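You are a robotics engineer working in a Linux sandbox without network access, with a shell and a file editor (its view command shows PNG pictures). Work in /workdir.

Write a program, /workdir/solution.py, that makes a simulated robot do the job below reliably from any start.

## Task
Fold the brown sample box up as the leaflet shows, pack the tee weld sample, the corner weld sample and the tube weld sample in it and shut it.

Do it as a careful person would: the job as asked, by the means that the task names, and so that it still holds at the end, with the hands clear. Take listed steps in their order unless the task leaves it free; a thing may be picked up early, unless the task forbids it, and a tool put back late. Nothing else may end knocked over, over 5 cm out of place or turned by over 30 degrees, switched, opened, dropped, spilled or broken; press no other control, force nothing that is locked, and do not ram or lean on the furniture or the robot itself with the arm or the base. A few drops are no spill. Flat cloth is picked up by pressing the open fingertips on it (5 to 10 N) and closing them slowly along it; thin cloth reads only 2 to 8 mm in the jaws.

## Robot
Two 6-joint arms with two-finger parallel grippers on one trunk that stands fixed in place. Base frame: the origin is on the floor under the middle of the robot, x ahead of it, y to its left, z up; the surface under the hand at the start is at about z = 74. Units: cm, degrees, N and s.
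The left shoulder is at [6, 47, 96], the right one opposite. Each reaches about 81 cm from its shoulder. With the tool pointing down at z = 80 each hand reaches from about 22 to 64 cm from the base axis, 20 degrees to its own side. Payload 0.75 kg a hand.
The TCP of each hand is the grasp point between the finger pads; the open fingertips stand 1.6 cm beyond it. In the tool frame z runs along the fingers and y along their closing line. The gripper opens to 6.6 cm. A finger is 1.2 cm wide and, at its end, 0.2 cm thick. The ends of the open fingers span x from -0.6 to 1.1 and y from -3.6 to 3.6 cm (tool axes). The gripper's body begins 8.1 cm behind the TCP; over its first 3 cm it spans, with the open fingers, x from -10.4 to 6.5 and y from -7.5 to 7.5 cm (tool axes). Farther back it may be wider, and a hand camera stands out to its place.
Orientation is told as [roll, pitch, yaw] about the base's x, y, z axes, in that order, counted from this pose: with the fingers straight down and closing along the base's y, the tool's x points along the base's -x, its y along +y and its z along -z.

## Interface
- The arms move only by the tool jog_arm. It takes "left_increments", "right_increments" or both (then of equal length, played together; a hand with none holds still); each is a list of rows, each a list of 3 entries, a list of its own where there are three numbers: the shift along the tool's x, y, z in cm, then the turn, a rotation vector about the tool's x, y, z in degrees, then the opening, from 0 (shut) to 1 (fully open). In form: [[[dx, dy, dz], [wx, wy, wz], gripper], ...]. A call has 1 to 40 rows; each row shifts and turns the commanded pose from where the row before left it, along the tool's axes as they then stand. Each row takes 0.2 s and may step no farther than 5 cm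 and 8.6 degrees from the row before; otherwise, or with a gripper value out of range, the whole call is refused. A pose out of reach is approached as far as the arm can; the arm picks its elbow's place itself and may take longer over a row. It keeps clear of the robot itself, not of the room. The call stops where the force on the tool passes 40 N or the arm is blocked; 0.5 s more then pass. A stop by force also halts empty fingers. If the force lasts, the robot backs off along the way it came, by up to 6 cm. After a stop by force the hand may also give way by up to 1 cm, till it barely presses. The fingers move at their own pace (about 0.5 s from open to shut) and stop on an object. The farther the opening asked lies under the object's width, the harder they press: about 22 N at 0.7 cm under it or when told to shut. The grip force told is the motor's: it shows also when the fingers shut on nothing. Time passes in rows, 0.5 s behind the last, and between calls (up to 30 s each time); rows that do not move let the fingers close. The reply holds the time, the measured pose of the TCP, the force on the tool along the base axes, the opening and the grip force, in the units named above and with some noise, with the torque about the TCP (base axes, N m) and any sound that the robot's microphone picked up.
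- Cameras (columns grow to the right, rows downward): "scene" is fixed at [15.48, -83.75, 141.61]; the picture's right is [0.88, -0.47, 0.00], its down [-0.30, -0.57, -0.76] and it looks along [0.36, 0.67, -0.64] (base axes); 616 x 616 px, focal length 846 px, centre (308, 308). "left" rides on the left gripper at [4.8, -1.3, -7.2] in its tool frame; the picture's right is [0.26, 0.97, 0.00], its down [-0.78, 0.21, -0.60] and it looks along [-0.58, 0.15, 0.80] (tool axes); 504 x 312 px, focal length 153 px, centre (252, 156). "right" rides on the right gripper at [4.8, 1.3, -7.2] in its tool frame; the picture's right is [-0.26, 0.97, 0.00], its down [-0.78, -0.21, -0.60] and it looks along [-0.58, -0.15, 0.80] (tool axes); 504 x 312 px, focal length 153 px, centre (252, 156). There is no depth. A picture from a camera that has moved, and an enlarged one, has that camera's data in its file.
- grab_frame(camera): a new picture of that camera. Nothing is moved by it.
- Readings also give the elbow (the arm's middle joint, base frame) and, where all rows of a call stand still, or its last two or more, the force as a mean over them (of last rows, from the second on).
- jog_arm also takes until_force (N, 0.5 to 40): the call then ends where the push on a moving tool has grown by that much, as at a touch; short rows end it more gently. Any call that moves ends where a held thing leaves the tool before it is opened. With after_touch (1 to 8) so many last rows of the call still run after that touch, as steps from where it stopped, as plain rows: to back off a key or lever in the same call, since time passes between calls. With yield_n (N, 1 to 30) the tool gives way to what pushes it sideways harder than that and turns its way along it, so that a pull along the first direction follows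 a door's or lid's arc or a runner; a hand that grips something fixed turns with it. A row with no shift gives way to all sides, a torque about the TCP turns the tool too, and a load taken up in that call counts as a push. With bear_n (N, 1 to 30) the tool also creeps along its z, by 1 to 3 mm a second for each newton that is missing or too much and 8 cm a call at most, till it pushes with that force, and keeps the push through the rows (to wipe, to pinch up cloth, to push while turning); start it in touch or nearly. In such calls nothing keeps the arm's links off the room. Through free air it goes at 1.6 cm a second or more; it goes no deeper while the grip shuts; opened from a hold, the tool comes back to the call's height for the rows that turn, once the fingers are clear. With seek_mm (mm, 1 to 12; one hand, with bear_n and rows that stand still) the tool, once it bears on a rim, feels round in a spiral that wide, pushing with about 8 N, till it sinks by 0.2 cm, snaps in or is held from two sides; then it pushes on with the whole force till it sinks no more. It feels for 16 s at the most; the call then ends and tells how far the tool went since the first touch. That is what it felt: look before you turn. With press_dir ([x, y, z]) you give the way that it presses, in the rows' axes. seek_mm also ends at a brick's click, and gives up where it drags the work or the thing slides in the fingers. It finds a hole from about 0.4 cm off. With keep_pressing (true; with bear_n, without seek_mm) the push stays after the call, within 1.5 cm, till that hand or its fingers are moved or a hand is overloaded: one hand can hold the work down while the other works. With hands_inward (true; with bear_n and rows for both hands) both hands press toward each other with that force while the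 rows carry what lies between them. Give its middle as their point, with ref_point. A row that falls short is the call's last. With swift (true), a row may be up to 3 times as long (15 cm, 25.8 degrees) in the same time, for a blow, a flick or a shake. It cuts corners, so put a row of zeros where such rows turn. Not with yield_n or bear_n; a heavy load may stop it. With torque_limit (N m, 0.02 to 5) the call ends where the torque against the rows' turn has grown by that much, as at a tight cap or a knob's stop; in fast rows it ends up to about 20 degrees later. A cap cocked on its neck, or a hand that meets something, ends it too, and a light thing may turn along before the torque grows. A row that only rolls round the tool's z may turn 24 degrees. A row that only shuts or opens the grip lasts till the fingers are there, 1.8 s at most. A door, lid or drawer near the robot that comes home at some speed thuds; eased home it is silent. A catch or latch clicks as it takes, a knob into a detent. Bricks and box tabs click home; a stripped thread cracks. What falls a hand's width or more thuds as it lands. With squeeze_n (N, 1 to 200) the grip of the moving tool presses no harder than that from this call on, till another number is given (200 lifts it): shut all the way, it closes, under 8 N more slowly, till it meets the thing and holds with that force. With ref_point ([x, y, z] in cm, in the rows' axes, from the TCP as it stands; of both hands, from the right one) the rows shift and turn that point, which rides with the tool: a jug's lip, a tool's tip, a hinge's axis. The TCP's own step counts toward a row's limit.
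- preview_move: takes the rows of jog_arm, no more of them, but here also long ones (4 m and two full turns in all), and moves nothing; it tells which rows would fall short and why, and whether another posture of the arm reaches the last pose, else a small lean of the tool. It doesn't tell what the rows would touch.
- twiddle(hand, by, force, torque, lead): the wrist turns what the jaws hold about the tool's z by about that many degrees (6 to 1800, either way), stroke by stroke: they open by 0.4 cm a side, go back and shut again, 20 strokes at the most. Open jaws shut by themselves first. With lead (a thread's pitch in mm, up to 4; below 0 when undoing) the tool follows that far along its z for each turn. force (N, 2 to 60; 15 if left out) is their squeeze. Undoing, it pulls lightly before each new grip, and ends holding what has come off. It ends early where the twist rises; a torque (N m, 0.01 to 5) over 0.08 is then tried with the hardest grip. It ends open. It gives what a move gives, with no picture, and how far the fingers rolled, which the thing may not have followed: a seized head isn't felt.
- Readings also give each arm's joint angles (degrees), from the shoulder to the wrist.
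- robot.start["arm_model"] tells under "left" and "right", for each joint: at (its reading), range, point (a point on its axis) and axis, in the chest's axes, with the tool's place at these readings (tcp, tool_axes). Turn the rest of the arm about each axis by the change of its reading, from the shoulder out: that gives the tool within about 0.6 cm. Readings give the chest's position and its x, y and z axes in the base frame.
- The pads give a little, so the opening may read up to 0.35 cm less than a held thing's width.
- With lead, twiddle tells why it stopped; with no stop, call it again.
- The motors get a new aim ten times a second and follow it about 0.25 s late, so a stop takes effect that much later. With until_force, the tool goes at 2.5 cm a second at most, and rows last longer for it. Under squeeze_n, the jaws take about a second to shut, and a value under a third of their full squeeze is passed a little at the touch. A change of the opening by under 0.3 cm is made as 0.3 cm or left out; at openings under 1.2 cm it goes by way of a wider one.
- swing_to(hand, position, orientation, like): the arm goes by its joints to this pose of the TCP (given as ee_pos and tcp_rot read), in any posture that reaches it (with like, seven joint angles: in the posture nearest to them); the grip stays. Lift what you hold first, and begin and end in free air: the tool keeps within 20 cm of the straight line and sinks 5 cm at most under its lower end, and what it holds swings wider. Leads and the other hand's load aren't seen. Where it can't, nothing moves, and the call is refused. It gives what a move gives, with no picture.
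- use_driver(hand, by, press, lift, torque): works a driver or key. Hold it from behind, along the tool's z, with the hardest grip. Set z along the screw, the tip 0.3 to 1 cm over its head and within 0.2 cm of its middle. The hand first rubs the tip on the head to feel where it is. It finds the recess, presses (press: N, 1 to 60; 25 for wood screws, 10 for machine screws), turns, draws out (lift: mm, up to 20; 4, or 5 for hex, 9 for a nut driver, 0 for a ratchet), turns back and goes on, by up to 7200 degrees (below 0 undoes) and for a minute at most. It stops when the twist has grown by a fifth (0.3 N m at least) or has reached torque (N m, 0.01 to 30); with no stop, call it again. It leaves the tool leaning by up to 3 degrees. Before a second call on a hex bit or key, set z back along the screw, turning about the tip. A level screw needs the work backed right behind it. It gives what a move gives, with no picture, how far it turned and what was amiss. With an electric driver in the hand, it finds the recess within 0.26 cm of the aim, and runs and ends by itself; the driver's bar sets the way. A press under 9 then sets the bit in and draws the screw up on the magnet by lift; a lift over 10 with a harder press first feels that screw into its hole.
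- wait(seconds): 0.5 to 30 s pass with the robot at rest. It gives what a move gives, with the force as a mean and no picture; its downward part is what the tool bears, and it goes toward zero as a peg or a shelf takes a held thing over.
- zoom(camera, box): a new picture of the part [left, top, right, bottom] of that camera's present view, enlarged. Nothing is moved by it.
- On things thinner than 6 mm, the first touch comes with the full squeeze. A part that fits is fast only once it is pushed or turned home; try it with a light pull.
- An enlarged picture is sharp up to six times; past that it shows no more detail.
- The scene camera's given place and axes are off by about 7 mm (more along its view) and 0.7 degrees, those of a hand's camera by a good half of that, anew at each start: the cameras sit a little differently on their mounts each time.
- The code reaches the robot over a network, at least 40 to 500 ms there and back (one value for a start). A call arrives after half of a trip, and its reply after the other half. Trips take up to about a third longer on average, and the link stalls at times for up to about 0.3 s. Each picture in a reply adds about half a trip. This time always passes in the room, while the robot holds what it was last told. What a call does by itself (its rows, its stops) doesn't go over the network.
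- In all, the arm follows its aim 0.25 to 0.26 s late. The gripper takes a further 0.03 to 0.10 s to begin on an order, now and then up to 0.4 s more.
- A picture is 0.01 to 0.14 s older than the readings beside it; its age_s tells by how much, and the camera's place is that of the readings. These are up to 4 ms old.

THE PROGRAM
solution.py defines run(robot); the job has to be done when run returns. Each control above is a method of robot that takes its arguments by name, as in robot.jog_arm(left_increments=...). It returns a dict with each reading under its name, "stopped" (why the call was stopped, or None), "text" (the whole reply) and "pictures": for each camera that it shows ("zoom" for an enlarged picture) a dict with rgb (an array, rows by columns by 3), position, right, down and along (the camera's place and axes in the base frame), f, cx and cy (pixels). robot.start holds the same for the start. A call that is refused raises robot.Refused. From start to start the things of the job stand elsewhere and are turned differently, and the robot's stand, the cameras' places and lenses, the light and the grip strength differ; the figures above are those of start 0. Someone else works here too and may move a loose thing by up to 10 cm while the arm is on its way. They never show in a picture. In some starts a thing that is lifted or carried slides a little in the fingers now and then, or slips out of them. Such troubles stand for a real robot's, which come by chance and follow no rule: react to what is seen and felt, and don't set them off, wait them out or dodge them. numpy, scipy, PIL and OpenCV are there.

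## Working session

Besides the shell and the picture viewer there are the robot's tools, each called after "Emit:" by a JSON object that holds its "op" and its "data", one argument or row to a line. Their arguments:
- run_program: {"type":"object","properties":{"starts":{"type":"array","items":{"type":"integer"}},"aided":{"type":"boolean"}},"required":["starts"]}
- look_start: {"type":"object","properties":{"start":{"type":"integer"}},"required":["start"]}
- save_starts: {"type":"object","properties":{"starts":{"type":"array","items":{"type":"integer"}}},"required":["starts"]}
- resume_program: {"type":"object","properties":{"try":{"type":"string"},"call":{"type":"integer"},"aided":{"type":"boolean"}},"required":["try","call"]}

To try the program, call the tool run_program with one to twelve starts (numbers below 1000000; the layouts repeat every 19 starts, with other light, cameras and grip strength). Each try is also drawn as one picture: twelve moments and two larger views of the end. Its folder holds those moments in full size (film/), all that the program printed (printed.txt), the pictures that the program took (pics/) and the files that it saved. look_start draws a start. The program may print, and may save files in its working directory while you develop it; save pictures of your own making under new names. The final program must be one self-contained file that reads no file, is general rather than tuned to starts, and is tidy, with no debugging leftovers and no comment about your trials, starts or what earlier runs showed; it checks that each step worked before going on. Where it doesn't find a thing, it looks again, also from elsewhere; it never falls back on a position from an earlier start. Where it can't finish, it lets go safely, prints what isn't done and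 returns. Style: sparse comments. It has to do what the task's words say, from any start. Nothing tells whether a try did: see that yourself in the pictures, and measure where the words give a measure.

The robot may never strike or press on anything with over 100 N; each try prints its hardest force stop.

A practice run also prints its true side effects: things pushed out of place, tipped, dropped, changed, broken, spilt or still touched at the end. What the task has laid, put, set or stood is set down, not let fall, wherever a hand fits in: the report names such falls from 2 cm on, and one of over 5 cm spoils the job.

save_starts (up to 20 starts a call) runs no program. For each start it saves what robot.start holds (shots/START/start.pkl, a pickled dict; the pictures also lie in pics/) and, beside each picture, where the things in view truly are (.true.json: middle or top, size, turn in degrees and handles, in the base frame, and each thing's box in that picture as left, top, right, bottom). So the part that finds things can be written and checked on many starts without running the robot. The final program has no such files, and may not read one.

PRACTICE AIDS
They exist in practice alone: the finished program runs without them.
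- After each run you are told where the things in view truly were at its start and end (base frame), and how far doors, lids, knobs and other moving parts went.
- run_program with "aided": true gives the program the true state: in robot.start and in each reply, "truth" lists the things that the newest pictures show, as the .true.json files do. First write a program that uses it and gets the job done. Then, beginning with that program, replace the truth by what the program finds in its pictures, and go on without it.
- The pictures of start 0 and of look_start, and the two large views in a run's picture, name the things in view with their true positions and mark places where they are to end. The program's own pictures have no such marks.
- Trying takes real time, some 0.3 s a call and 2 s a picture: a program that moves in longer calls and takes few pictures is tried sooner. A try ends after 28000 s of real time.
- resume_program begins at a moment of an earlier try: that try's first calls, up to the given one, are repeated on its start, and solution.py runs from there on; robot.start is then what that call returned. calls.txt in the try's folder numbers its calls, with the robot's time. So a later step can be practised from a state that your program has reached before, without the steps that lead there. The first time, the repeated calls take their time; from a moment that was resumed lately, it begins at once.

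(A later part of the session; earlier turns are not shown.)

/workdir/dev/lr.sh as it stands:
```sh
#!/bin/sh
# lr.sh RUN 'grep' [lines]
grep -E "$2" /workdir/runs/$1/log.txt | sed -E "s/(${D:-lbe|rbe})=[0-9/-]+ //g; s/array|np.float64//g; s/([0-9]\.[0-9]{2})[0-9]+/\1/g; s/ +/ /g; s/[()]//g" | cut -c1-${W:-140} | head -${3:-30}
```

Emit:
{"op": "run_program", "data": {
  "starts": [24,26,29,30,32,33,34,35,36,37],
  "aided": true
}}

```text
start 24: the program ran to its end; ended at 858 s after 513 calls; force stops 2, the hardest at 40 N; side effects: none; picture: runs/090_start24/film.png
truly, at the start (base frame, cm): brown sample box middle [47.7, 6.0, 74.1], turned -35.0 degrees; tee weld sample middle [26.9, 12.7, 75.0], turned -14.0 degrees; brown sample box inside top [47.8, 6.1, 74.3], turned -35.0 degrees; corner weld sample middle [32.5, 22.8, 75.0], turned 52.0 degrees; tube weld sample middle [54.0, -20.4, 75.0], turned -80.0 degrees; brown sample box inner wall middle [40.8, -4.0, 74.1], turned to 0.0 degrees (shut 90.0, open 0.0); brown sample box wall top middle [42.1, -2.1, 74.1], turned to -0.0 degrees (shut 90.0, open 0.0); brown sample box front wall middle [43.4, -0.3, 74.1], turned to -0.0 degrees (shut 90.0, open 0.0); brown sample box left front ear middle [34.2, 6.0, 74.1], turned to -0.0 degrees (shut 90.0, open 0.0); brown sample box left back ear middle [42.9, 18.5, 74.1], turned to 0.0 degrees (shut 90.0, open 0.0); brown sample box left side middle [38.6, 12.4, 74.1], turned to 0.0 degrees (shut 90.0, open 0.0); brown sample box left lid wing middle [48.0, 24.1, 74.1], turned to 0.0 degrees (shut 90.0, open 0.0); brown sample box right front ear middle [52.4, -6.7, 74.1], turned to -0.0 degrees (shut 90.0, open 0.0); brown sample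 box back wall middle [52.1, 12.3, 74.1], turned to -0.0 degrees (shut 90.0, open 0.0); brown sample box lid middle [56.1, 18.1, 74.1], turned to -0.0 degrees (shut 90.0, open 0.0); brown sample box right side middle [56.8, -0.3, 74.1], turned to 0.0 degrees (shut 90.0, open 0.0)
truly, at the end (base frame, cm): brown sample box middle [44.5, 4.3, 74.1], turned -41.0 degrees; tee weld sample middle [27.8, 32.3, 75.0], turned -13.0 degrees; brown sample box inside top [44.6, 4.5, 74.3], turned -41.0 degrees; corner weld sample middle [28.0, 22.6, 75.0], turned 51.0 degrees; tube weld sample middle [54.0, -20.4, 75.0], turned -80.0 degrees; brown sample box left lid wing middle [46.7, 22.3, 74.2], turned to 0.3 degrees (shut 90.0, open 0.0); brown sample box left side middle [37.6, 10.4, 76.1], turned to 91.1 degrees (shut 90.0, open 0.0); brown sample box left back ear middle [42.5, 12.6, 76.0], turned to 101.4 degrees (shut 90.0, open 0.0); brown sample box left front ear middle [35.9, 4.7, 76.0], turned to 89.5 degrees (shut 90.0, open 0.0); brown sample box inner wall middle [39.2, -1.6, 79.9], turned to 29.2 degrees (shut 90.0, open 0.0); brown sample box wall top middle [39.2, -1.7, 77.7], turned to 10.5 degrees (shut 90.0, open 0.0); brown sample box back wall middle [49.5, 10.1, 74.1], turned to 0.0 degrees (shut 90.0, open 0.0); brown sample box lid middle [54.2, 15.4, 74.2], turned to -0.0 degrees (shut 90.0, open 0.0); brown sample box right front ear middle [46.1, -4.0, 76.1], turned to 91.3 degrees (shut 90.0, open 0.0); brown sample box front wall middle [40.0, -0.7, 75.8], turned to 56.0 degrees (shut 90.0, open 0.0); brown sample box lid flap middle [58.6, 20.4, 74.2], turned to 0.3 degrees (shut 90.0, open 0.0)
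truly, parts that move: brown sample box inner wall turns from 90 (shut) to 0 (open) degrees: 0 at the start, -1.4 to 103.7 on the way, 29.2 at the end; brown sample box wall top turns from 90 (shut) to 0 (open) degrees: -0 at the start, -7.7 to 98.1 on the way, 10.5 at the end; brown sample box front wall turns from 90 (shut) to 0 (open) degrees: -0 at the start, -0.1 to 99.8 on the way, 56 at the end; brown sample box left front ear turns from 90 (shut) to 0 (open) degrees: -0 at the start, -71.8 to 172 on the way, 89.5 at the end; brown sample box left back ear turns from 90 (shut) to 0 (open) degrees: 0 at the start, -71.8 to 172 on the way, 101.4 at the end; brown sample box left side turns from 90 (shut) to 0 (open) degrees: 0 at the start, 0 to 158.7 on the way, 91.1 at the end; brown sample box left lid wing turns from 90 (shut) to 0 (open) degrees: 0 at the start, 0 to 0.4 on the way, 0.3 at the end; brown sample box right front ear turns from 90 (shut) to 0 (open) degrees: -0 at the start, -68.9 to 172 on the way, 91.3 at the end

start 26: the program ran to its end; ended at 438 s after 312 calls; force stops 0; side effects: lab box is still touched; picture: runs/090_start26/film.png
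truly, at the start (base frame, cm): brown sample box middle [38.4, -0.5, 74.1], turned -80.0 degrees; tee weld sample middle [34.2, 21.3, 75.0], turned 0.0 degrees; brown sample box inside top [38.6, -0.5, 74.3], turned -80.0 degrees; corner weld sample middle [62.2, 21.0, 75.0], turned -143.0 degrees; tube weld sample middle [40.5, -18.0, 75.0], turned -156.0 degrees; brown sample box right front ear middle [32.8, -12.8, 74.1], turned to -0.0 degrees (shut 90.0, open 0.0); brown sample box right side middle [40.5, -11.4, 74.1], turned to 0.0 degrees (shut 90.0, open 0.0); brown sample box front wall middle [30.9, -1.9, 74.1], turned to -0.0 degrees (shut 90.0, open 0.0); brown sample box wall top middle [28.7, -2.3, 74.1], turned to -0.0 degrees (shut 90.0, open 0.0); brown sample box inner wall middle [26.5, -2.7, 74.1], turned to -0.0 degrees (shut 90.0, open 0.0); brown sample box right back ear middle [47.9, -10.0, 74.1], turned to 0.0 degrees (shut 90.0, open 0.0); brown sample box back wall middle [45.9, 0.9, 74.1], turned to -0.0 degrees (shut 90.0, open 0.0); brown sample box left front ear middle [28.8, 9.0, 74.1], turned to -0.0 degrees (shut 90.0, open 0.0); brown sample box left side middle [36.4, 10.4, 74.1], turned to 0.0 degrees (shut 90.0, open 0.0); brown sample box right lid wing middle [55.0, -7.7, 74.1], turned to 0.0 degrees (shut 90.0, open 0.0); brown sample box left back ear middle [43.8, 11.8, 74.1], turned to 0.0 degrees (shut 90.0, open 0.0)
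truly, at the end (base frame, cm): brown sample box middle [40.3, -3.9, 74.1], turned -46.0 degrees; tee weld sample middle [33.6, 27.7, 75.0], turned -2.0 degrees; brown sample box inside top [40.4, -3.8, 74.3], turned -46.0 degrees; corner weld sample middle [62.2, 21.0, 75.0], turned -143.0 degrees; tube weld sample middle [44.2, -26.7, 75.0], turned -157.0 degrees; brown sample box left back ear middle [39.3, 5.1, 76.3], turned to 85.8 degrees (shut 90.0, open 0.0); brown sample box left side middle [33.8, 2.9, 76.1], turned to 83.1 degrees (shut 90.0, open 0.0); brown sample box inner wall middle [33.6, -10.3, 79.5], turned to 1.5 degrees (shut 90.0, open 0.0); brown sample box back wall middle [45.8, 1.4, 74.1], turned to 0.3 degrees (shut 90.0, open 0.0); brown sample box left front ear middle [31.8, -2.3, 76.4], turned to 97.6 degrees (shut 90.0, open 0.0); brown sample box wall top middle [34.3, -9.6, 77.5], turned to 10.5 degrees (shut 90.0, open 0.0); brown sample box front wall middle [35.3, -8.7, 75.7], turned to 51.2 degrees (shut 90.0, open 0.0); brown sample box right front ear middle [41.4, -12.6, 76.4], turned to 93.5 degrees (shut 90.0, open 0.0); brown sample box left lid wing middle [44.1, 13.7, 74.2], turned to 0.3 degrees (shut 90.0, open 0.0); brown sample box lid middle [50.9, 6.3, 74.2], turned to -0.2 degrees (shut 90.0, open 0.0); brown sample box right back ear middle [49.1, -5.5, 76.4], turned to 92.0 degrees (shut 90.0, open 0.0)
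truly, parts that move: brown sample box right front ear turns from 90 (shut) to 0 (open) degrees: -0 at the start, -70.1 to 172 on the way, 93.5 at the end; brown sample box right side turns from 90 (shut) to 0 (open) degrees: 0 at the start, -0.1 to 158.3 on the way, 82.2 at the end; brown sample box front wall turns from 90 (shut) to 0 (open) degrees: -0 at the start, -0.4 to 92.9 on the way, 51.2 at the end; brown sample box wall top turns from 90 (shut) to 0 (open) degrees: -0 at the start, -0 to 24.8 on the way, 10.5 at the end; brown sample box inner wall turns from 90 (shut) to 0 (open) degrees: -0 at the start, -0.1 to 10.2 on the way, 1.5 at the end; brown sample box right back ear turns from 90 (shut) to 0 (open) degrees: 0 at the start, -70.1 to 172 on the way, 92 at the end; brown sample box back wall turns from 90 (shut) to 0 (open) degrees: -0 at the start, -0.7 to 0.3 on the way, 0.3 at the end; brown sample box left front ear turns from 90 (shut) to 0 (open) degrees: -0 at the start, -59.6 to 172 on the way, 97.6 at the end

start 29: the program ran to its end; ended at 326 s after 207 calls; force stops 6, the hardest at 50 N; side effects: none; picture: runs/090_start29/film.png
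truly, at the start (base frame, cm): brown sample box middle [40.6, 12.9, 74.1], turned -64.0 degrees; tee weld sample middle [35.9, 34.5, 75.0], turned 124.0 degrees; brown sample box inside top [40.7, 13.0, 74.3], turned -64.0 degrees; corner weld sample middle [24.6, 31.6, 75.0], turned -96.0 degrees; tube weld sample middle [52.8, -5.5, 75.0], turned -95.0 degrees; brown sample box inner wall middle [29.6, 7.6, 74.1], turned to 0.0 degrees (shut 90.0, open 0.0); brown sample box wall top middle [31.6, 8.6, 74.1], turned to -0.0 degrees (shut 90.0, open 0.0); brown sample box front wall middle [33.7, 9.6, 74.1], turned to -0.0 degrees (shut 90.0, open 0.0); brown sample box right front ear middle [38.4, -0.5, 74.1], turned to -0.0 degrees (shut 90.0, open 0.0); brown sample box right side middle [45.4, 2.9, 74.1], turned to 0.0 degrees (shut 90.0, open 0.0); brown sample box left front ear middle [28.8, 19.5, 74.1], turned to -0.0 degrees (shut 90.0, open 0.0); brown sample box left side middle [35.7, 22.9, 74.1], turned to 0.0 degrees (shut 90.0, open 0.0); brown sample box back wall middle [47.4, 16.2, 74.1], turned to -0.0 degrees (shut 90.0, open 0.0); brown sample box right back ear middle [52.2, 6.2, 74.1], turned to 0.0 degrees (shut 90.0, open 0.0); brown sample box left back ear middle [42.5, 26.2, 74.1], turned to 0.0 degrees (shut 90.0, open 0.0); brown sample box lid middle [53.8, 19.3, 74.1], turned to -0.0 degrees (shut 90.0, open 0.0)
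truly, at the end (base frame, cm): brown sample box middle [35.2, 10.3, 74.1], turned -50.0 degrees; tee weld sample middle [35.9, 34.5, 75.0], turned 124.0 degrees; brown sample box inside top [35.3, 10.4, 74.3], turned -50.0 degrees; corner weld sample middle [24.6, 31.6, 75.0], turned -96.0 degrees; tube weld sample middle [57.1, -15.2, 75.0], turned -97.0 degrees; brown sample box left back ear middle [33.9, 23.6, 74.2], turned to 1.2 degrees (shut 90.0, open 0.0); brown sample box left lid wing middle [40.2, 27.7, 74.2], turned to 0.1 degrees (shut 90.0, open 0.0); brown sample box left side middle [28.0, 18.8, 74.2], turned to 0.0 degrees (shut 90.0, open 0.0); brown sample box left front ear middle [22.1, 13.8, 74.2], turned to 0.3 degrees (shut 90.0, open 0.0); brown sample box back wall middle [41.0, 15.2, 74.2], turned to 0.0 degrees (shut 90.0, open 0.0); brown sample box lid middle [46.5, 19.8, 74.2], turned to -0.0 degrees (shut 90.0, open 0.0); brown sample box lid flap middle [51.6, 24.0, 74.2], turned to 0.1 degrees (shut 90.0, open 0.0); brown sample box front wall middle [29.3, 5.4, 74.2], turned to 0.1 degrees (shut 90.0, open 0.0); brown sample box wall top middle [27.6, 3.9, 74.2], turned to 0.2 degrees (shut 90.0, open 0.0); brown sample box inner wall middle [25.9, 2.5, 74.2], turned to -0.0 degrees (shut 90.0, open 0.0); brown sample box right front ear middle [36.2, -2.6, 75.8], turned to -23.5 degrees (shut 90.0, open 0.0)
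truly, parts that move: brown sample box inner wall turns from 90 (shut) to 0 (open) degrees: 0 at the start, 0 to 0 on the way, -0 at the end; brown sample box wall top turns from 90 (shut) to 0 (open) degrees: -0 at the start, -0 to 0.2 on the way, 0.2 at the end; brown sample box front wall turns from 90 (shut) to 0 (open) degrees: -0 at the start, -0 to 0.2 on the way, 0.1 at the end; brown sample box right front ear turns from 90 (shut) to 0 (open) degrees: -0 at the start, -58.8 to 0.1 on the way, -23.5 at the end; brown sample box right side turns from 90 (shut) to 0 (open) degrees: 0 at the start, 0 to 153.9 on the way, 77.3 at the end; brown sample box left front ear turns from 90 (shut) to 0 (open) degrees: -0 at the start, -0 to 0.3 on the way, 0.3 at the end; brown sample box left side turns from 90 (shut) to 0 (open) degrees: 0 at the start, -0.2 to 0.5 on the way, 0 at the end; brown sample box back wall turns from 90 (shut) to 0 (open) degrees: -0 at the start, -0.1 to 0.2 on the way, 0 at the end

start 30: the program ran to its end; ended at 722 s after 475 calls; force stops 0; side effects: none; picture: runs/090_start30/film.png
truly, at the start (base frame, cm): brown sample box middle [37.9, 10.3, 74.1], turned -56.0 degrees; tee weld sample middle [35.7, 30.4, 75.0], turned 58.0 degrees; brown sample box inside top [38.0, 10.4, 74.3], turned -56.0 degrees; corner weld sample middle [25.5, 32.5, 75.0], turned -79.0 degrees; tube weld sample middle [52.6, -7.6, 75.0], turned 123.0 degrees; brown sample box left back ear middle [38.0, 23.7, 74.1], turned to 0.0 degrees (shut 90.0, open 0.0); brown sample box left lid wing middle [44.7, 27.1, 74.1], turned to 0.0 degrees (shut 90.0, open 0.0); brown sample box inner wall middle [27.7, 3.6, 74.1],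 turned to 0.0 degrees (shut 90.0, open 0.0); brown sample box left side middle [31.7, 19.6, 74.1], turned to 0.0 degrees (shut 90.0, open 0.0); brown sample box wall top middle [29.6, 4.8, 74.1], turned to -0.0 degrees (shut 90.0, open 0.0); brown sample box front wall middle [31.5, 6.1, 74.1], turned to -0.0 degrees (shut 90.0, open 0.0); brown sample box right front ear middle [37.6, -3.2, 74.1], turned to -0.0 degrees (shut 90.0, open 0.0); brown sample box right side middle [44.0, 1.1, 74.1], turned to 0.0 degrees (shut 90.0, open 0.0); brown sample box lid middle [50.1, 18.5, 74.1], turned to -0.0 degrees (shut 90.0, open 0.0); brown sample box back wall middle [44.2, 14.6, 74.1], turned to -0.0 degrees (shut 90.0, open 0.0); brown sample box left front ear middle [25.3, 15.3, 74.1], turned to -0.0 degrees (shut 90.0, open 0.0)
truly, at the end (base frame, cm): brown sample box middle [33.3, -1.9, 74.1], turned -35.0 degrees; brown sample box inside top [33.4, -1.8, 74.3], turned -35.0 degrees; brown sample box right front ear middle [35.7, -10.1, 76.0], turned to 89.5 degrees (shut 90.0, open 0.0); brown sample box wall top middle [30.2, -6.3, 78.1], turned to 78.9 degrees (shut 90.0, open 0.0); brown sample box front wall middle [30.0, -6.6, 76.1], turned to 89.4 degrees (shut 90.0, open 0.0); brown sample box inner wall middle [30.4, -6.0, 76.3], turned to 99.9 degrees (shut 90.0, open 0.0); brown sample box lid flap middle [30.7, -5.6, 75.9], turned to 82.8 degrees (shut 90.0, open 0.0); brown sample box left lid wing middle [26.7, 3.4, 76.3], turned to 97.1 degrees (shut 90.0, open 0.0); brown sample box right side middle [40.7, -7.2, 76.1], turned to 91.8 degrees (shut 90.0, open 0.0); brown sample box left side middle [25.9, 3.3, 76.1], turned to 91.7 degrees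 (shut 90.0, open 0.0); brown sample box right lid wing middle [40.6, -6.4, 76.3], turned to 97.8 degrees (shut 90.0, open 0.0); brown sample box back wall middle [36.6, 2.8, 76.1], turned to 87.1 degrees (shut 90.0, open 0.0); brown sample box lid middle [33.7, -1.4, 77.7], turned to 96.6 degrees (shut 90.0, open 0.0); sample box leaflet middle [69.9, 34.8, 87.3], turned -38.0 degrees
truly, parts that move: brown sample box left back ear turns from 90 (shut) to 0 (open) degrees: 0 at the start, -69.7 to 172 on the way, 94.9 at the end; brown sample box left lid wing turns from 90 (shut) to 0 (open) degrees: 0 at the start, 0 to 171 on the way, 97.1 at the end; brown sample box inner wall turns from 90 (shut) to 0 (open) degrees: 0 at the start, 0 to 109.5 on the way, 99.9 at the end; brown sample box left side turns from 90 (shut) to 0 (open) degrees: 0 at the start, 0 to 157.7 on the way, 91.7 at the end; brown sample box wall top turns from 90 (shut) to 0 (open) degrees: -0 at the start, -0 to 98.2 on the way, 78.9 at the end; brown sample box front wall turns from 90 (shut) to 0 (open) degrees: -0 at the start, -0.4 to 91.2 on the way, 89.4 at the end; brown sample box right front ear turns from 90 (shut) to 0 (open) degrees: -0 at the start, -57.3 to 172 on the way, 89.5 at the end; brown sample box right side turns from 90 (shut) to 0 (open) degrees: 0 at the start, -0.2 to 153.9 on the way, 91.8 at the end

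start 32: the program ran to its end; ended at 869 s after 569 calls; force stops 0; side effects: none; picture: runs/090_start32/film.png
truly, at the start (base frame, cm): brown sample box middle [37.6, -10.2, 74.1], turned -102.0 degrees; tee weld sample middle [37.4, 15.7, 75.0], turned -55.0 degrees; brown sample box inside top [37.8, -10.3, 74.3], turned -102.0 degrees; corner weld sample middle [51.5, 9.7, 75.0], turned 161.0 degrees; tube weld sample middle [38.7, -29.1, 75.0], turned -5.0 degrees; brown sample box right back ear middle [42.6, -22.7, 74.1], turned to 0.0 degrees (shut 90.0, open 0.0); brown sample box right side middle [35.2, -21.1, 74.1], turned to 0.0 degrees (shut 90.0, open 0.0); brown sample box right lid wing middle [50.1, -23.3, 74.1], turned to 0.0 degrees (shut 90.0, open 0.0); brown sample box right front ear middle [27.7, -19.4, 74.1], turned to -0.0 degrees (shut 90.0, open 0.0); brown sample box left front ear middle [32.4, 2.2, 74.1], turned to -0.0 degrees (shut 90.0, open 0.0); brown sample box left side middle [40.0, 0.6, 74.1], turned to 0.0 degrees (shut 90.0, open 0.0); brown sample box back wall middle [45.1, -11.9, 74.1], turned to -0.0 degrees (shut 90.0, open 0.0); brown sample box lid middle [52.0, -13.4, 74.1], turned to -0.0 degrees (shut 90.0, open 0.0); brown sample box left back ear middle [47.3, -1.0, 74.1], turned to 0.0 degrees (shut 90.0, open 0.0); brown sample box lid flap middle [58.5, -14.8, 74.1], turned to 0.0 degrees (shut 90.0, open 0.0); brown sample box front wall middle [30.2, -8.6, 74.1], turned to -0.0 degrees (shut 90.0, open 0.0)
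truly, at the end (base frame, cm): brown sample box middle [33.5, -2.5, 74.1], turned -34.0 degrees; brown sample box inside top [33.6, -2.3, 74.3], turned -34.0 degrees; brown sample box wall top middle [30.4, -6.9, 78.1], turned to 79.5 degrees (shut 90.0, open 0.0); brown sample box front wall middle [30.3, -7.2, 76.1], turned to 89.3 degrees (shut 90.0, open 0.0); brown sample box inner wall middle [30.7, -6.6, 76.3], turned to 99.3 degrees (shut 90.0, open 0.0); brown sample box lid flap middle [30.9, -6.2, 75.9], turned to 82.9 degrees (shut 90.0, open 0.0); brown sample box left back ear middle [30.8, 5.8, 76.0], turned to 90.2 degrees (shut 90.0, open 0.0); brown sample box right side middle [41.0, -7.6, 76.1], turned to 90.2 degrees (shut 90.0, open 0.0); brown sample box left lid wing middle [26.7, 2.8, 76.3], turned to 97.7 degrees (shut 90.0, open 0.0); brown sample box left side middle [25.9, 2.7, 76.1], turned to 91.1 degrees (shut 90.0, open 0.0); brown sample box lid middle [33.9, -1.9, 77.7], turned to 96.4 degrees (shut 90.0, open 0.0); brown sample box back wall middle [36.7, 2.3, 76.1], turned to 87.1 degrees (shut 90.0, open 0.0)
truly, parts that move: brown sample box right back ear turns from 90 (shut) to 0 (open) degrees: 0 at the start, -51.5 to 172 on the way, 92.2 at the end; brown sample box right side turns from 90 (shut) to 0 (open) degrees: 0 at the start, 0 to 152 on the way, 90.2 at the end; brown sample box right lid wing turns from 90 (shut) to 0 (open) degrees: 0 at the start, 0 to 170.8 on the way, 97.4 at the end; brown sample box right front ear turns from 90 (shut) to 0 (open) degrees: -0 at the start, -51.6 to 172 on the way, 89.5 at the end; brown sample box left front ear turns from 90 (shut) to 0 (open) degrees: -0 at the start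, -71.9 to 172 on the way, 89.5 at the end; brown sample box left side turns from 90 (shut) to 0 (open) degrees: 0 at the start, 0 to 158.4 on the way, 91.1 at the end; brown sample box back wall turns from 90 (shut) to 0 (open) degrees: -0 at the start, -0.2 to 90.8 on the way, 87.1 at the end; brown sample box lid turns from 90 (shut) to 0 (open) degrees: -0 at the start, -1.8 to 96.4 on the way, 96.4 at the end

start 33: the program ran to its end; ended at 903 s after 576 calls; force stops 0; side effects: none; picture: runs/090_start33/film.png
truly, at the start (base frame, cm): brown sample box middle [39.4, -1.7, 74.1], turned 58.0 degrees; tee weld sample middle [52.8, 22.2, 75.0], turned 81.0 degrees; brown sample box inside top [39.3, -1.6, 74.3], turned 58.0 degrees; corner weld sample middle [34.3, 20.8, 75.0], turned 90.0 degrees; tube weld sample middle [44.7, -22.8, 75.0], turned 49.0 degrees; brown sample box left side middle [33.6, -11.2, 74.1], turned to 0.0 degrees (shut 90.0, open 0.0); brown sample box left back ear middle [27.2, -7.2, 74.1], turned to 0.0 degrees (shut 90.0, open 0.0); brown sample box left front ear middle [40.2, -15.2, 74.1], turned to 0.0 degrees (shut 90.0, open 0.0); brown sample box back wall middle [32.9, 2.3, 74.1], turned to -0.0 degrees (shut 90.0, open 0.0); brown sample box front wall middle [45.9, -5.7, 74.1], turned to -0.0 degrees (shut 90.0, open 0.0); brown sample box left lid wing middle [21.4, -2.5, 74.1], turned to 0.0 degrees (shut 90.0, open 0.0); brown sample box wall top middle [47.9, -6.9, 74.1], turned to -0.0 degrees (shut 90.0, open 0.0); brown sample box right lid wing middle [32.0, 14.7, 74.1], turned to 0.0 degrees (shut 90.0, open 0.0); brown sample box inner wall middle [49.8, -8.1, 74.1], turned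 to -0.0 degrees (shut 90.0, open 0.0); brown sample box lid middle [26.9, 6.0, 74.1], turned to -0.0 degrees (shut 90.0, open 0.0); brown sample box right back ear middle [38.8, 11.7, 74.1], turned to 0.0 degrees (shut 90.0, open 0.0)
truly, at the end (base frame, cm): brown sample box middle [33.5, -2.3, 74.1], turned -34.0 degrees; brown sample box inside top [33.6, -2.2, 74.3], turned -34.0 degrees; brown sample box wall top middle [30.5, -6.7, 78.1], turned to 79.1 degrees (shut 90.0, open 0.0); brown sample box front wall middle [30.3, -7.0, 76.1], turned to 89.3 degrees (shut 90.0, open 0.0); brown sample box inner wall middle [30.7, -6.4, 76.3], turned to 99.7 degrees (shut 90.0, open 0.0); brown sample box left back ear middle [30.7, 5.9, 76.1], turned to 91.5 degrees (shut 90.0, open 0.0); brown sample box lid flap middle [31.0, -6.1, 76.5], turned to 86.4 degrees (shut 90.0, open 0.0); brown sample box right side middle [41.1, -7.4, 76.1], turned to 89.6 degrees (shut 90.0, open 0.0); brown sample box left lid wing middle [26.7, 2.8, 76.7], turned to 97.5 degrees (shut 90.0, open 0.0); brown sample box left side middle [25.9, 2.8, 76.1], turned to 90.7 degrees (shut 90.0, open 0.0); brown sample box lid middle [33.9, -1.7, 78.1], turned to 92.9 degrees (shut 90.0, open 0.0); brown sample box back wall middle [36.7, 2.5, 76.1], turned to 86.9 degrees (shut 90.0, open 0.0)
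truly, parts that move: brown sample box left side turns from 90 (shut) to 0 (open) degrees: 0 at the start, 0 to 155 on the way, 90.7 at the end; brown sample box left back ear turns from 90 (shut) to 0 (open) degrees: 0 at the start, -61.2 to 172 on the way, 91.5 at the end; brown sample box left front ear turns from 90 (shut) to 0 (open) degrees: 0 at the start, -61.2 to 172 on the way, 89.5 at the end; brown sample box back wall turns from 90 (shut) to 0 (open) degrees: -0 at the start, -0.4 to 91 on the way, 86.9 at the end; brown sample box front wall turns from 90 (shut) to 0 (open) degrees: -0 at the start, -0.2 to 91.5 on the way, 89.3 at the end; brown sample box left lid wing turns from 90 (shut) to 0 (open) degrees: 0 at the start, 0 to 170.9 on the way, 97.5 at the end; brown sample box wall top turns from 90 (shut) to 0 (open) degrees: -0 at the start, -0.1 to 98.3 on the way, 79.1 at the end; brown sample box right lid wing turns from 90 (shut) to 0 (open) degrees: 0 at the start, 0 to 172 on the way, 99 at the end

start 34: the program ran to its end; ended at 1084 s after 589 calls; force stops 1, the hardest at 40 N; side effects: none; picture: runs/090_start34/film.png
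truly, at the start (base frame, cm): brown sample box middle [40.6, -12.4, 74.1], turned -102.0 degrees; tee weld sample middle [41.3, 22.4, 75.0], turned 65.0 degrees; brown sample box inside top [40.7, -12.5, 74.3], turned -102.0 degrees; corner weld sample middle [41.3, 11.2, 75.0], turned -83.0 degrees; tube weld sample middle [30.3, -27.7, 75.0], turned 121.0 degrees; brown sample box right side middle [38.2, -23.3, 74.1], turned to 0.0 degrees (shut 90.0, open 0.0); brown sample box right front ear middle [30.7, -21.7, 74.1], turned to -0.0 degrees (shut 90.0, open 0.0); brown sample box right back ear middle [45.6, -24.9, 74.1], turned to 0.0 degrees (shut 90.0, open 0.0); brown sample box front wall middle [33.1, -10.9, 74.1], turned to -0.0 degrees (shut 90.0, open 0.0); brown sample box wall top middle [30.9, -10.4, 74.1], turned to -0.0 degrees (shut 90.0, open 0.0); brown sample box inner wall middle [28.7, -9.9, 74.1], turned to 0.0 degrees (shut 90.0, open 0.0); brown sample box left front ear middle [35.3, 0.0, 74.1], turned to -0.0 degrees (shut 90.0, open 0.0); brown sample box back wall middle [48.0, -14.0, 74.1], turned to -0.0 degrees (shut 90.0, open 0.0); brown sample box left side middle [42.9, -1.6, 74.1], turned to 0.0 degrees (shut 90.0, open 0.0); brown sample box right lid wing middle [53.1, -25.4, 74.1], turned to 0.0 degrees (shut 90.0, open 0.0); brown sample box lid middle [55.0, -15.5, 74.1], turned to -0.0 degrees (shut 90.0, open 0.0)
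truly, at the end (base frame, cm): brown sample box inside top [34.6, -1.4, 74.3], turned -34.0 degrees; brown sample box wall top middle [31.5, -6.0, 78.1], turned to 78.4 degrees (shut 90.0, open 0.0); brown sample box front wall middle [31.3, -6.2, 76.1], turned to 89.4 degrees (shut 90.0, open 0.0); brown sample box inner wall middle [31.7, -5.7, 76.3], turned to 100.3 degrees (shut 90.0, open 0.0); brown sample box lid flap middle [32.0, -5.3, 75.9], turned to 82.8 degrees (shut 90.0, open 0.0); brown sample box left lid wing middle [27.6, 3.8, 76.3], turned to 90.9 degrees (shut 90.0, open 0.0); brown sample box left side middle [27.0, 3.6, 76.1], turned to 92.0 degrees (shut 90.0, open 0.0); brown sample box right side middle [42.0, -6.6, 76.1], turned to 92.0 degrees (shut 90.0, open 0.0); brown sample box back wall middle [37.7, 3.2, 76.1], turned to 87.0 degrees (shut 90.0, open 0.0); brown sample box lid middle [34.9, -1.0, 77.7], turned to 96.6 degrees (shut 90.0, open 0.0)
truly, parts that move: brown sample box right side turns from 90 (shut) to 0 (open) degrees: 0 at the start, 0 to 158.2 on the way, 92 at the end; brown sample box right front ear turns from 90 (shut) to 0 (open) degrees: -0 at the start, -70.3 to 172 on the way, 89.5 at the end; brown sample box right back ear turns from 90 (shut) to 0 (open) degrees: 0 at the start, -70.3 to 172 on the way, 93.5 at the end; brown sample box front wall turns from 90 (shut) to 0 (open) degrees: -0 at the start, -0.2 to 91.5 on the way, 89.4 at the end; brown sample box wall top turns from 90 (shut) to 0 (open) degrees: -0 at the start, -0 to 98 on the way, 78.4 at the end; brown sample box inner wall turns from 90 (shut) to 0 (open) degrees: 0 at the start, 0 to 110.9 on the way, 100.3 at the end; brown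 sample box left front ear turns from 90 (shut) to 0 (open) degrees: -0 at the start, -68.7 to 172 on the way, 89.5 at the end; brown sample box back wall turns from 90 (shut) to 0 (open) degrees: -0 at the start, -0.2 to 90.8 on the way, 87 at the end

start 35: the program ran to its end; ended at 258 s after 195 calls; force stops 0; side effects: none; picture: runs/090_start35/film.png
truly, at the start (base frame, cm): brown sample box middle [34.3, 2.6, 74.1], turned -97.0 degrees; tee weld sample middle [59.3, 14.1, 75.0], turned 152.0 degrees; brown sample box inside top [34.4, 2.6, 74.3], turned -97.0 degrees; corner weld sample middle [28.6, 19.8, 75.0], turned -7.0 degrees; tube weld sample middle [36.2, -28.5, 75.0], turned 78.0 degrees; brown sample box right side middle [33.0, -8.4, 74.1], turned to 0.0 degrees (shut 90.0, open 0.0); brown sample box left side middle [35.5, 13.6, 74.1], turned to 0.0 degrees (shut 90.0, open 0.0); brown sample box right front ear middle [25.3, -7.5, 74.1], turned to -0.0 degrees (shut 90.0, open 0.0); brown sample box right back ear middle [40.5, -9.3, 74.1], turned to 0.0 degrees (shut 90.0, open 0.0); brown sample box left front ear middle [27.8, 14.5, 74.1], turned to -0.0 degrees (shut 90.0, open 0.0); brown sample box left back ear middle [43.0, 12.7, 74.1], turned to 0.0 degrees (shut 90.0, open 0.0); brown sample box front wall middle [26.7, 3.5, 74.1], turned to -0.0 degrees (shut 90.0, open 0.0); brown sample box wall top middle [24.4, 3.7, 74.1], turned to -0.0 degrees (shut 90.0, open 0.0); brown sample box right lid wing middle [48.0, -9.2, 74.1], turned to 0.0 degrees (shut 90.0, open 0.0); brown sample box inner wall middle [22.2, 4.0, 74.1], turned to -0.0 degrees (shut 90.0, open 0.0); brown sample box back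 wall middle [41.8, 1.7, 74.1], turned to -0.0 degrees (shut 90.0, open 0.0)
truly, at the end (base frame, cm): brown sample box middle [36.9, -5.3, 74.2], turned -44.0 degrees; tee weld sample middle [59.7, 21.7, 75.0], turned 149.0 degrees; brown sample box inside top [37.0, -5.1, 74.3], turned -44.0 degrees; corner weld sample middle [30.0, 24.6, 75.0], turned -8.0 degrees; tube weld sample middle [36.2, -28.5, 75.0], turned 78.0 degrees; brown sample box inner wall middle [28.5, -14.1, 74.2], turned to -0.0 degrees (shut 90.0, open 0.0); brown sample box right front ear middle [39.6, -18.5, 74.2], turned to 0.1 degrees (shut 90.0, open 0.0); brown sample box wall top middle [30.0, -12.4, 74.2], turned to -0.0 degrees (shut 90.0, open 0.0); brown sample box front wall middle [31.6, -10.8, 74.2], turned to 0.1 degrees (shut 90.0, open 0.0); brown sample box left lid wing middle [39.9, 12.5, 74.2], turned to 0.2 degrees (shut 90.0, open 0.0); brown sample box left back ear middle [34.1, 7.8, 74.2], turned to 0.3 degrees (shut 90.0, open 0.0); brown sample box right side middle [44.9, -13.0, 74.2], turned to -0.0 degrees (shut 90.0, open 0.0); brown sample box left side middle [28.8, 2.4, 74.2], turned to 0.2 degrees (shut 90.0, open 0.0); brown sample box left front ear middle [23.5, -3.2, 74.2], turned to 0.2 degrees (shut 90.0, open 0.0); brown sample box lid flap middle [51.7, 10.2, 74.2], turned to 0.3 degrees (shut 90.0, open 0.0); brown sample box lid middle [47.1, 5.4, 74.2], turned to -0.0 degrees (shut 90.0, open 0.0)
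truly, parts that move: brown sample box right side turns from 90 (shut) to 0 (open) degrees: 0 at the start, 0 to 0.1 on the way, -0 at the end; brown sample box left side turns from 90 (shut) to 0 (open) degrees: 0 at the start, 0 to 0.2 on the way, 0.2 at the end; brown sample box right front ear turns from 90 (shut) to 0 (open) degrees: -0 at the start, -0 to 0.1 on the way, 0.1 at the end; brown sample box right back ear turns from 90 (shut) to 0 (open) degrees: 0 at the start, 0 to 0.1 on the way, 0.1 at the end; brown sample box left front ear turns from 90 (shut) to 0 (open) degrees: -0 at the start, -0 to 0.2 on the way, 0.2 at the end; brown sample box left back ear turns from 90 (shut) to 0 (open) degrees: 0 at the start, 0 to 0.3 on the way, 0.3 at the end; brown sample box front wall turns from 90 (shut) to 0 (open) degrees: -0 at the start, -0 to 0.1 on the way, 0.1 at the end; brown sample box wall top turns from 90 (shut) to 0 (open) degrees: -0 at the start, -0 to -0 on the way, -0 at the end

start 36: the program ran to its end; ended at 651 s after 415 calls; force stops 1, the hardest at 40 N; side effects: none; picture: runs/090_start36/film.png
truly, at the start (base frame, cm): brown sample box middle [41.0, 4.3, 74.1], turned -63.0 degrees; tee weld sample middle [35.3, 31.4, 75.0], turned -142.0 degrees; brown sample box inside top [41.2, 4.4, 74.3], turned -63.0 degrees; tube weld sample middle [61.0, -7.0, 75.0], turned 22.0 degrees; sample box leaflet middle [57.4, 48.3, 87.3], turned -51.0 degrees; brown sample box right front ear middle [39.2, -9.1, 74.1], turned to -0.0 degrees (shut 90.0, open 0.0); brown sample box left back ear middle [42.7, 17.6, 74.1], turned to 0.0 degrees (shut 90.0, open 0.0); brown sample box left lid wing middle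 [49.8, 20.1, 74.1], turned to 0.0 degrees (shut 90.0, open 0.0); brown sample box inner wall middle [30.2, -1.2, 74.1], turned to 0.0 degrees (shut 90.0, open 0.0); brown sample box wall top middle [32.2, -0.2, 74.1], turned to -0.0 degrees (shut 90.0, open 0.0); brown sample box front wall middle [34.2, 0.9, 74.1], turned to -0.0 degrees (shut 90.0, open 0.0); brown sample box right side middle [46.1, -5.6, 74.1], turned to 0.0 degrees (shut 90.0, open 0.0); brown sample box left side middle [36.0, 14.2, 74.1], turned to 0.0 degrees (shut 90.0, open 0.0); brown sample box right back ear middle [52.8, -2.1, 74.1], turned to 0.0 degrees (shut 90.0, open 0.0); brown sample box left front ear middle [29.1, 10.7, 74.1], turned to -0.0 degrees (shut 90.0, open 0.0); brown sample box back wall middle [47.8, 7.8, 74.1], turned to -0.0 degrees (shut 90.0, open 0.0)
truly, at the end (base frame, cm): brown sample box middle [54.4, 0.5, 74.1], turned -42.0 degrees; tee weld sample middle [35.3, 31.4, 75.0], turned -142.0 degrees; brown sample box inside top [54.5, 0.6, 74.3], turned -42.0 degrees; corner weld sample middle [29.1, 25.3, 75.0], turned -23.0 degrees; tube weld sample middle [62.8, -8.6, 75.0], turned 19.0 degrees; sample box leaflet middle [57.4, 48.3, 87.3], turned -51.0 degrees; brown sample box left back ear middle [51.5, 11.0, 77.1], turned to 77.9 degrees (shut 90.0, open 0.0); brown sample box wall top middle [48.7, -5.8, 77.3], turned to 11.1 degrees (shut 90.0, open 0.0); brown sample box left side middle [46.5, 7.7, 75.4], turned to 40.8 degrees (shut 90.0, open 0.0); brown sample box inner wall middle [49.5, -4.9, 78.9], turned to 78.4 degrees (shut 90.0, open 0.0); brown sample box left front ear middle [44.4, 3.0, 77.2], turned to 100.7 degrees (shut 90.0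, open 0.0); brown sample box left lid wing middle [56.9, 18.4, 74.9], turned to 1.3 degrees (shut 90.0, open 0.0); brown sample box front wall middle [49.7, -4.7, 75.6], turned to 47.0 degrees (shut 90.0, open 0.0); brown sample box right front ear middle [55.8, -8.0, 76.1], turned to 88.8 degrees (shut 90.0, open 0.0)
truly, parts that move: brown sample box right front ear turns from 90 (shut) to 0 (open) degrees: -0 at the start, -72.2 to 172 on the way, 88.8 at the end; brown sample box left back ear turns from 90 (shut) to 0 (open) degrees: 0 at the start, -73.9 to 172 on the way, 77.9 at the end; brown sample box left lid wing turns from 90 (shut) to 0 (open) degrees: 0 at the start, 0 to 1.3 on the way, 1.3 at the end; brown sample box inner wall turns from 90 (shut) to 0 (open) degrees: 0 at the start, -1.4 to 131.8 on the way, 78.4 at the end; brown sample box wall top turns from 90 (shut) to 0 (open) degrees: -0 at the start, -2.9 to 54.5 on the way, 11.1 at the end; brown sample box front wall turns from 90 (shut) to 0 (open) degrees: -0 at the start, -0 to 93.8 on the way, 47 at the end; brown sample box right side turns from 90 (shut) to 0 (open) degrees: 0 at the start, -0.1 to 158.8 on the way, 89.8 at the end; brown sample box left side turns from 90 (shut) to 0 (open) degrees: 0 at the start, 0 to 159.3 on the way, 40.8 at the end

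start 37: the program ran to its end; ended at 957 s after 765 calls; force stops 1, the hardest at 40 N; side effects: none; picture: runs/090_start37/film.png
truly, at the start (base frame, cm): brown sample box middle [45.4, 10.1, 74.1], turned -32.0 degrees; tee weld sample middle [32.9, 24.6, 75.0], turned -150.0 degrees; brown sample box inside top [45.5, 10.3, 74.3], turned -32.0 degrees; corner weld sample middle [36.7, 33.1, 75.0], turned -38.0 degrees; tube weld sample middle [59.5, -7.3, 75.0], turned 172.0 degrees; brown sample box inner wall middle [38.9, -0.2, 74.1], turned to 0.0 degrees (shut 90.0, open 0.0); brown sample box wall top middle [40.1, 1.7, 74.1], turned to -0.0 degrees (shut 90.0, open 0.0); brown sample box front wall middle [41.4, 3.7, 74.1], turned to -0.0 degrees (shut 90.0, open 0.0); brown sample box left front ear middle [31.9, 9.5, 74.1], turned to -0.0 degrees (shut 90.0, open 0.0); brown sample box right front ear middle [50.7, -2.3, 74.1], turned to -0.0 degrees (shut 90.0, open 0.0); brown sample box left back ear middle [40.1, 22.4, 74.1], turned to 0.0 degrees (shut 90.0, open 0.0); brown sample box left lid wing middle [44.9, 28.2, 74.1], turned to 0.0 degrees (shut 90.0, open 0.0); brown sample box left side middle [36.0, 16.1, 74.1], turned to 0.0 degrees (shut 90.0, open 0.0); brown sample box right side middle [54.8, 4.2, 74.1], turned to 0.0 degrees (shut 90.0, open 0.0); brown sample box back wall middle [49.5, 16.6, 74.1], turned to -0.0 degrees (shut 90.0, open 0.0); brown sample box lid middle [53.3, 22.6, 74.1], turned to -0.0 degrees (shut 90.0, open 0.0)
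truly, at the end (base frame, cm): brown sample box middle [45.1, 4.7, 74.1], turned -79.0 degrees; tee weld sample middle [28.1, 32.5, 75.0], turned -152.0 degrees; brown sample box inside top [45.2, 4.8, 74.3], turned -79.0 degrees; corner weld sample middle [36.7, 33.1, 75.0], turned -38.0 degrees; tube weld sample middle [60.4, -14.1, 75.0], turned 174.0 degrees; brown sample box left side middle [43.3, 13.7, 76.1], turned to 91.1 degrees (shut 90.0, open 0.0); brown sample box left front ear middle [38.6, 10.3, 76.0], turned to 90.5 degrees (shut 90.0, open 0.0); brown sample box inner wall middle [37.6, 3.3, 79.6], turned to 15.7 degrees (shut 90.0, open 0.0); brown sample box left back ear middle [49.4, 12.6, 76.0], turned to 79.2 degrees (shut 90.0, open 0.0); brown sample box wall top middle [37.1, 3.2, 77.5], turned to 42.3 degrees (shut 90.0, open 0.0); brown sample box front wall middle [38.3, 3.4, 75.7], turned to 49.9 degrees (shut 90.0, open 0.0); brown sample box right front ear middle [41.4, -2.9, 76.2], turned to 97.1 degrees (shut 90.0, open 0.0); brown sample box right side middle [46.8, -4.3, 76.1], turned to 88.0 degrees (shut 90.0, open 0.0); brown sample box left lid wing middle [57.8, 17.5, 74.2], turned to 0.3 degrees (shut 90.0, open 0.0); brown sample box back wall middle [52.5, 6.2, 74.2], turned to 0.0 degrees (shut 90.0, open 0.0); brown sample box right back ear middle [51.6, -1.1, 76.2], turned to 90.7 degrees (shut 90.0, open 0.0)
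truly, parts that move: brown sample box inner wall turns from 90 (shut) to 0 (open) degrees: 0 at the start, -0.1 to 35.9 on the way, 15.7 at the end; brown sample box wall top turns from 90 (shut) to 0 (open) degrees: -0 at the start, -0 to 90.6 on the way, 42.3 at the end; brown sample box front wall turns from 90 (shut) to 0 (open) degrees: -0 at the start, -0.3 to 96.6 on the way, 49.9 at the end; brown sample box left front ear turns from 90 (shut) to 0 (open) degrees: -0 at the start, -64.2 to 172 on the way, 90.5 at the end; brown sample box right front ear turns from 90 (shut) to 0 (open) degrees: -0 at the start, -71 to 172 on the way, 97.1 at the end; brown sample box left back ear turns from 90 (shut) to 0 (open) degrees: 0 at the start, -64.2 to 172 on the way, 79.2 at the end; brown sample box left lid wing turns from 90 (shut) to 0 (open) degrees: 0 at the start, 0 to 0.3 on the way, 0.3 at the end; brown sample box left side turns from 90 (shut) to 0 (open) degrees: 0 at the start, 0 to 155.9 on the way, 91.1 at the end
```

```bash
cd /workdir && for s in 24 26 29 35 36 37; do echo "== $s"; W=150 dev/lr.sh 090_start$s 'TROUBLE|GAVE|CRASH|STOP|CHECK|^place|Error' 40; done
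```

```text
== 24
place ears 1.82, [ 37.5, -5. , -42. ]
place front 0.78, [ 43.5, 1. , -42. ]
place roll 1.83, [ 43.5, 1. , -42. ]
place back 2.0, [ 38., 0., -36.]
place leaves 1.63, [ 32.5, -6. , -42. ]
place lid 2.0, [ 35., -1., -33.]
CHECKPOINT survey #21 t=27 real 51
CHECKPOINT cleared #47 t=84 real 102
CHECKPOINT prepare #94 t=145 real 157
CHECKPOINT sides #164 t=284 real 263
 STOP 173 stopped in row 24 left hand: the held thing left the tool; the commanded pose is now the measured one
 STOP 174 stopped in row 4 left hand: the held thing left the tool; the commanded pose is now the measured one
 STOP 175 stopped in row 4 left hand: the held thing left the tool; the commanded pose is now the measured one
CHECKPOINT fold_sides #220 t=381 real 345
CHECKPOINT raised #272 t=461 real 406
 STOP 280 stopped in row 9 right hand: the force on the tool passed its limit at 40 N the readings are from after the stop; th
TROUBLE lock the front wall a hand was stopped: stopped in row 9 right hand: the force on the tool passed its limit at 40 N the readings are from afte
TROUBLE lock the front wall the inner wall does not go down
 STOP 474 stopped in row 10 right hand: the force on the tool passed its limit at 40 N the readings are from after the stop h
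TROUBLE lock the front wall a hand was stopped: stopped in row 10 right hand: the force on the tool passed its limit at 40 N the readings are from aft
TROUBLE lock the front wall the hands cannot get at the box
GAVE UP could not lock the front wall
== 26
place ears 1.44, [ 39., -5., -48.]
place front 1.78, [ 40.5, -5. , -48. ]
place roll 2.0, [ 40.5, -5. , -48. ]
place back 2.0, [ 38., 0., -36.]
place leaves 1.59, [ 34. , -7.5, -42. ]
place lid 2.0, [ 35., -1., -33.]
CHECKPOINT survey #21 t=23 real 53
CHECKPOINT cleared #47 t=74 real 104
CHECKPOINT prepare #96 t=124 real 153
CHECKPOINT sides #152 t=229 real 234
 STOP 161 stopped in row 24 left hand: the held thing left the tool; the commanded pose is now the measured one
 STOP 187 stopped in row 24 left hand: the held thing left the tool; the commanded pose is now the measured one
CHECKPOINT fold_sides #218 t=321 real 320
GAVE UP could not raise the front wall
== 29
place ears -0.80, [ 36. , 11.5, -48. ]
place front 0.62, [ 40.5, 11.5, -72. ]
place roll 0.66, [ 43.5, 4. , -72. ]
place back 2.0, [ 38., 0., -36.]
place leaves 0.24, [ 34., 3., -12.]
place lid 1.57, [ 36.5, 0.5, -39. ]
CHECKPOINT survey #21 t=25 real 112
CHECKPOINT cleared #34 t=78 real 140
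CHECKPOINT prepare #81 t=134 real 192
 STOP 119 stopped in row 5 left hand: the force on the tool passed its limit at 47 N the readings are from after the stop; the
TROUBLE fold a side up a hand was stopped: stopped in row 5 left hand: the force on the tool passed its limit at 47 N the readings are from after the 
 STOP 135 stopped in row 4 left hand: the force on the tool passed its limit at 47 N the readings are from after the stop; the
TROUBLE fold a side up a hand was stopped: stopped in row 4 left hand: the force on the tool passed its limit at 47 N the readings are from after the 
 STOP 151 stopped in row 5 left hand: the force on the tool passed its limit at 40 N the readings are from after the stop; the
TROUBLE fold a side up a hand was stopped: stopped in row 5 left hand: the force on the tool passed its limit at 40 N the readings are from after the 
 STOP 167 stopped in row 4 left hand: the force on the tool passed its limit at 49 N the readings are from after the stop; the
TROUBLE fold a side up a hand was stopped: stopped in row 4 left hand: the force on the tool passed its limit at 49 N the readings are from after the 
 STOP 183 stopped in row 4 left hand: the force on the tool passed its limit at 50 N the readings are from after the stop; the
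TROUBLE fold a side up a hand was stopped: stopped in row 4 left hand: the force on the tool passed its limit at 50 N the readings are from after the 
 STOP 199 stopped in row 5 left hand: the force on the tool passed its limit at 42 N the readings are from after the stop; the
TROUBLE fold a side up a hand was stopped: stopped in row 5 left hand: the force on the tool passed its limit at 42 N the readings are from after the 
GAVE UP could not fold a side up
== 35
place ears 1.82, [ 37.5, -5. , -42. ]
place front 2.0, [ 37.5, -5. , -42. ]
place roll 2.0, [ 37.5, -5. , -42. ]
place back 2.0, [ 38., 0., -36.]
place leaves 1.63, [ 32.5, -6. , -42. ]
place lid 2.0, [ 35., -1., -33.]
CHECKPOINT survey #43 t=52 real 76
CHECKPOINT cleared #79 t=115 real 129
CHECKPOINT prepare #128 t=171 real 181
TROUBLE fold a side up the box is not to be seen as it should be
TROUBLE fold a side up the box is not to be seen as it should be
TROUBLE fold a side up the box is not to be seen as it should be
TROUBLE fold a side up the box is not to be seen as it should be
TROUBLE fold a side up the box is not to be seen as it should be
TROUBLE fold a side up the box is not to be seen as it should be
GAVE UP could not fold a side up
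== 36
place ears 1.82, [ 37.5, -5. , -42. ]
place front 0.78, [ 43.5, 1. , -42. ]
place roll 1.86, [ 43.5, 1. , -42. ]
place back 2.0, [ 38., 0., -36.]
place leaves 1.63, [ 32.5, -6. , -42. ]
place lid 2.0, [ 35., -1., -33.]
CHECKPOINT survey #21 t=26 real 63
CHECKPOINT cleared #21 t=26 real 63
CHECKPOINT prepare #70 t=92 real 122
CHECKPOINT sides #127 t=205 real 204
 STOP 136 stopped in row 24 left hand: the held thing left the tool; the commanded pose is now the measured one
 STOP 162 stopped in row 22 left hand: the held thing left the tool; the commanded pose is now the measured one
CHECKPOINT fold_sides #193 t=307 real 294
CHECKPOINT raised #259 t=393 real 363
TROUBLE lock the front wall the inner wall does not go down
 STOP 272 stopped in row 2 right hand: the force on the tool passed its limit at 40 N the readings are from after the stop; th
TROUBLE in recovery a hand was stopped: stopped in row 2 right hand: the force on the tool passed its limit at 40 N the readings are from after the st
TROUBLE lock the front wall the box is not to be seen as it should be
TROUBLE in recovery the box is not to be seen as it should be
TROUBLE lock the front wall the box is not to be seen as it should be
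TROUBLE in recovery the box is not to be seen as it should be
GAVE UP could not lock the front wall
== 37
place ears -0.18, [ 40.5, -0.5, -66. ]
place front 0.77, [ 45. , 5.5, -78. ]
place roll 1.55, [ 45. , 5.5, -84. ]
place back 2.0, [ 38., 0., -36.]
place leaves 0.24, [ 34., 3., -12.]
place lid 1.57, [ 36.5, 0.5, -39. ]
CHECKPOINT survey #21 t=25 real 85
 STOP 42 stopped in row 11 right hand: the held thing left the tool; the commanded pose is now the measured one
TROUBLE put the tube sample aside a hand was stopped: stopped in row 11 right hand: the held thing left the tool; the commanded pose is now the measur
CHECKPOINT cleared #48 t=83 real 125
CHECKPOINT prepare #109 t=149 real 187
CHECKPOINT sides #165 t=255 real 267
 STOP 174 stopped in row 24 left hand: the held thing left the tool; the commanded pose is now the measured one
 STOP 214 stopped in row 24 right hand: the held thing left the tool; the commanded pose is now the measured one
CHECKPOINT fold_sides #220 t=336 real 336
CHECKPOINT raised #258 t=385 real 376
TROUBLE lock the front wall the inner wall does not go down
 STOP 461 stopped in row 10 right hand: the force on the tool passed its limit at 40 N the readings are from after the stop; t
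TROUBLE lock the front wall a hand was stopped: stopped in row 10 right hand: the force on the tool passed its limit at 40 N the readings are from aft
TROUBLE lock the front wall the inner wall does not go down
TROUBLE lock the front wall the inner wall does not go down
TROUBLE lock the front wall the box does not come to its place
GAVE UP could not lock the front wall
```

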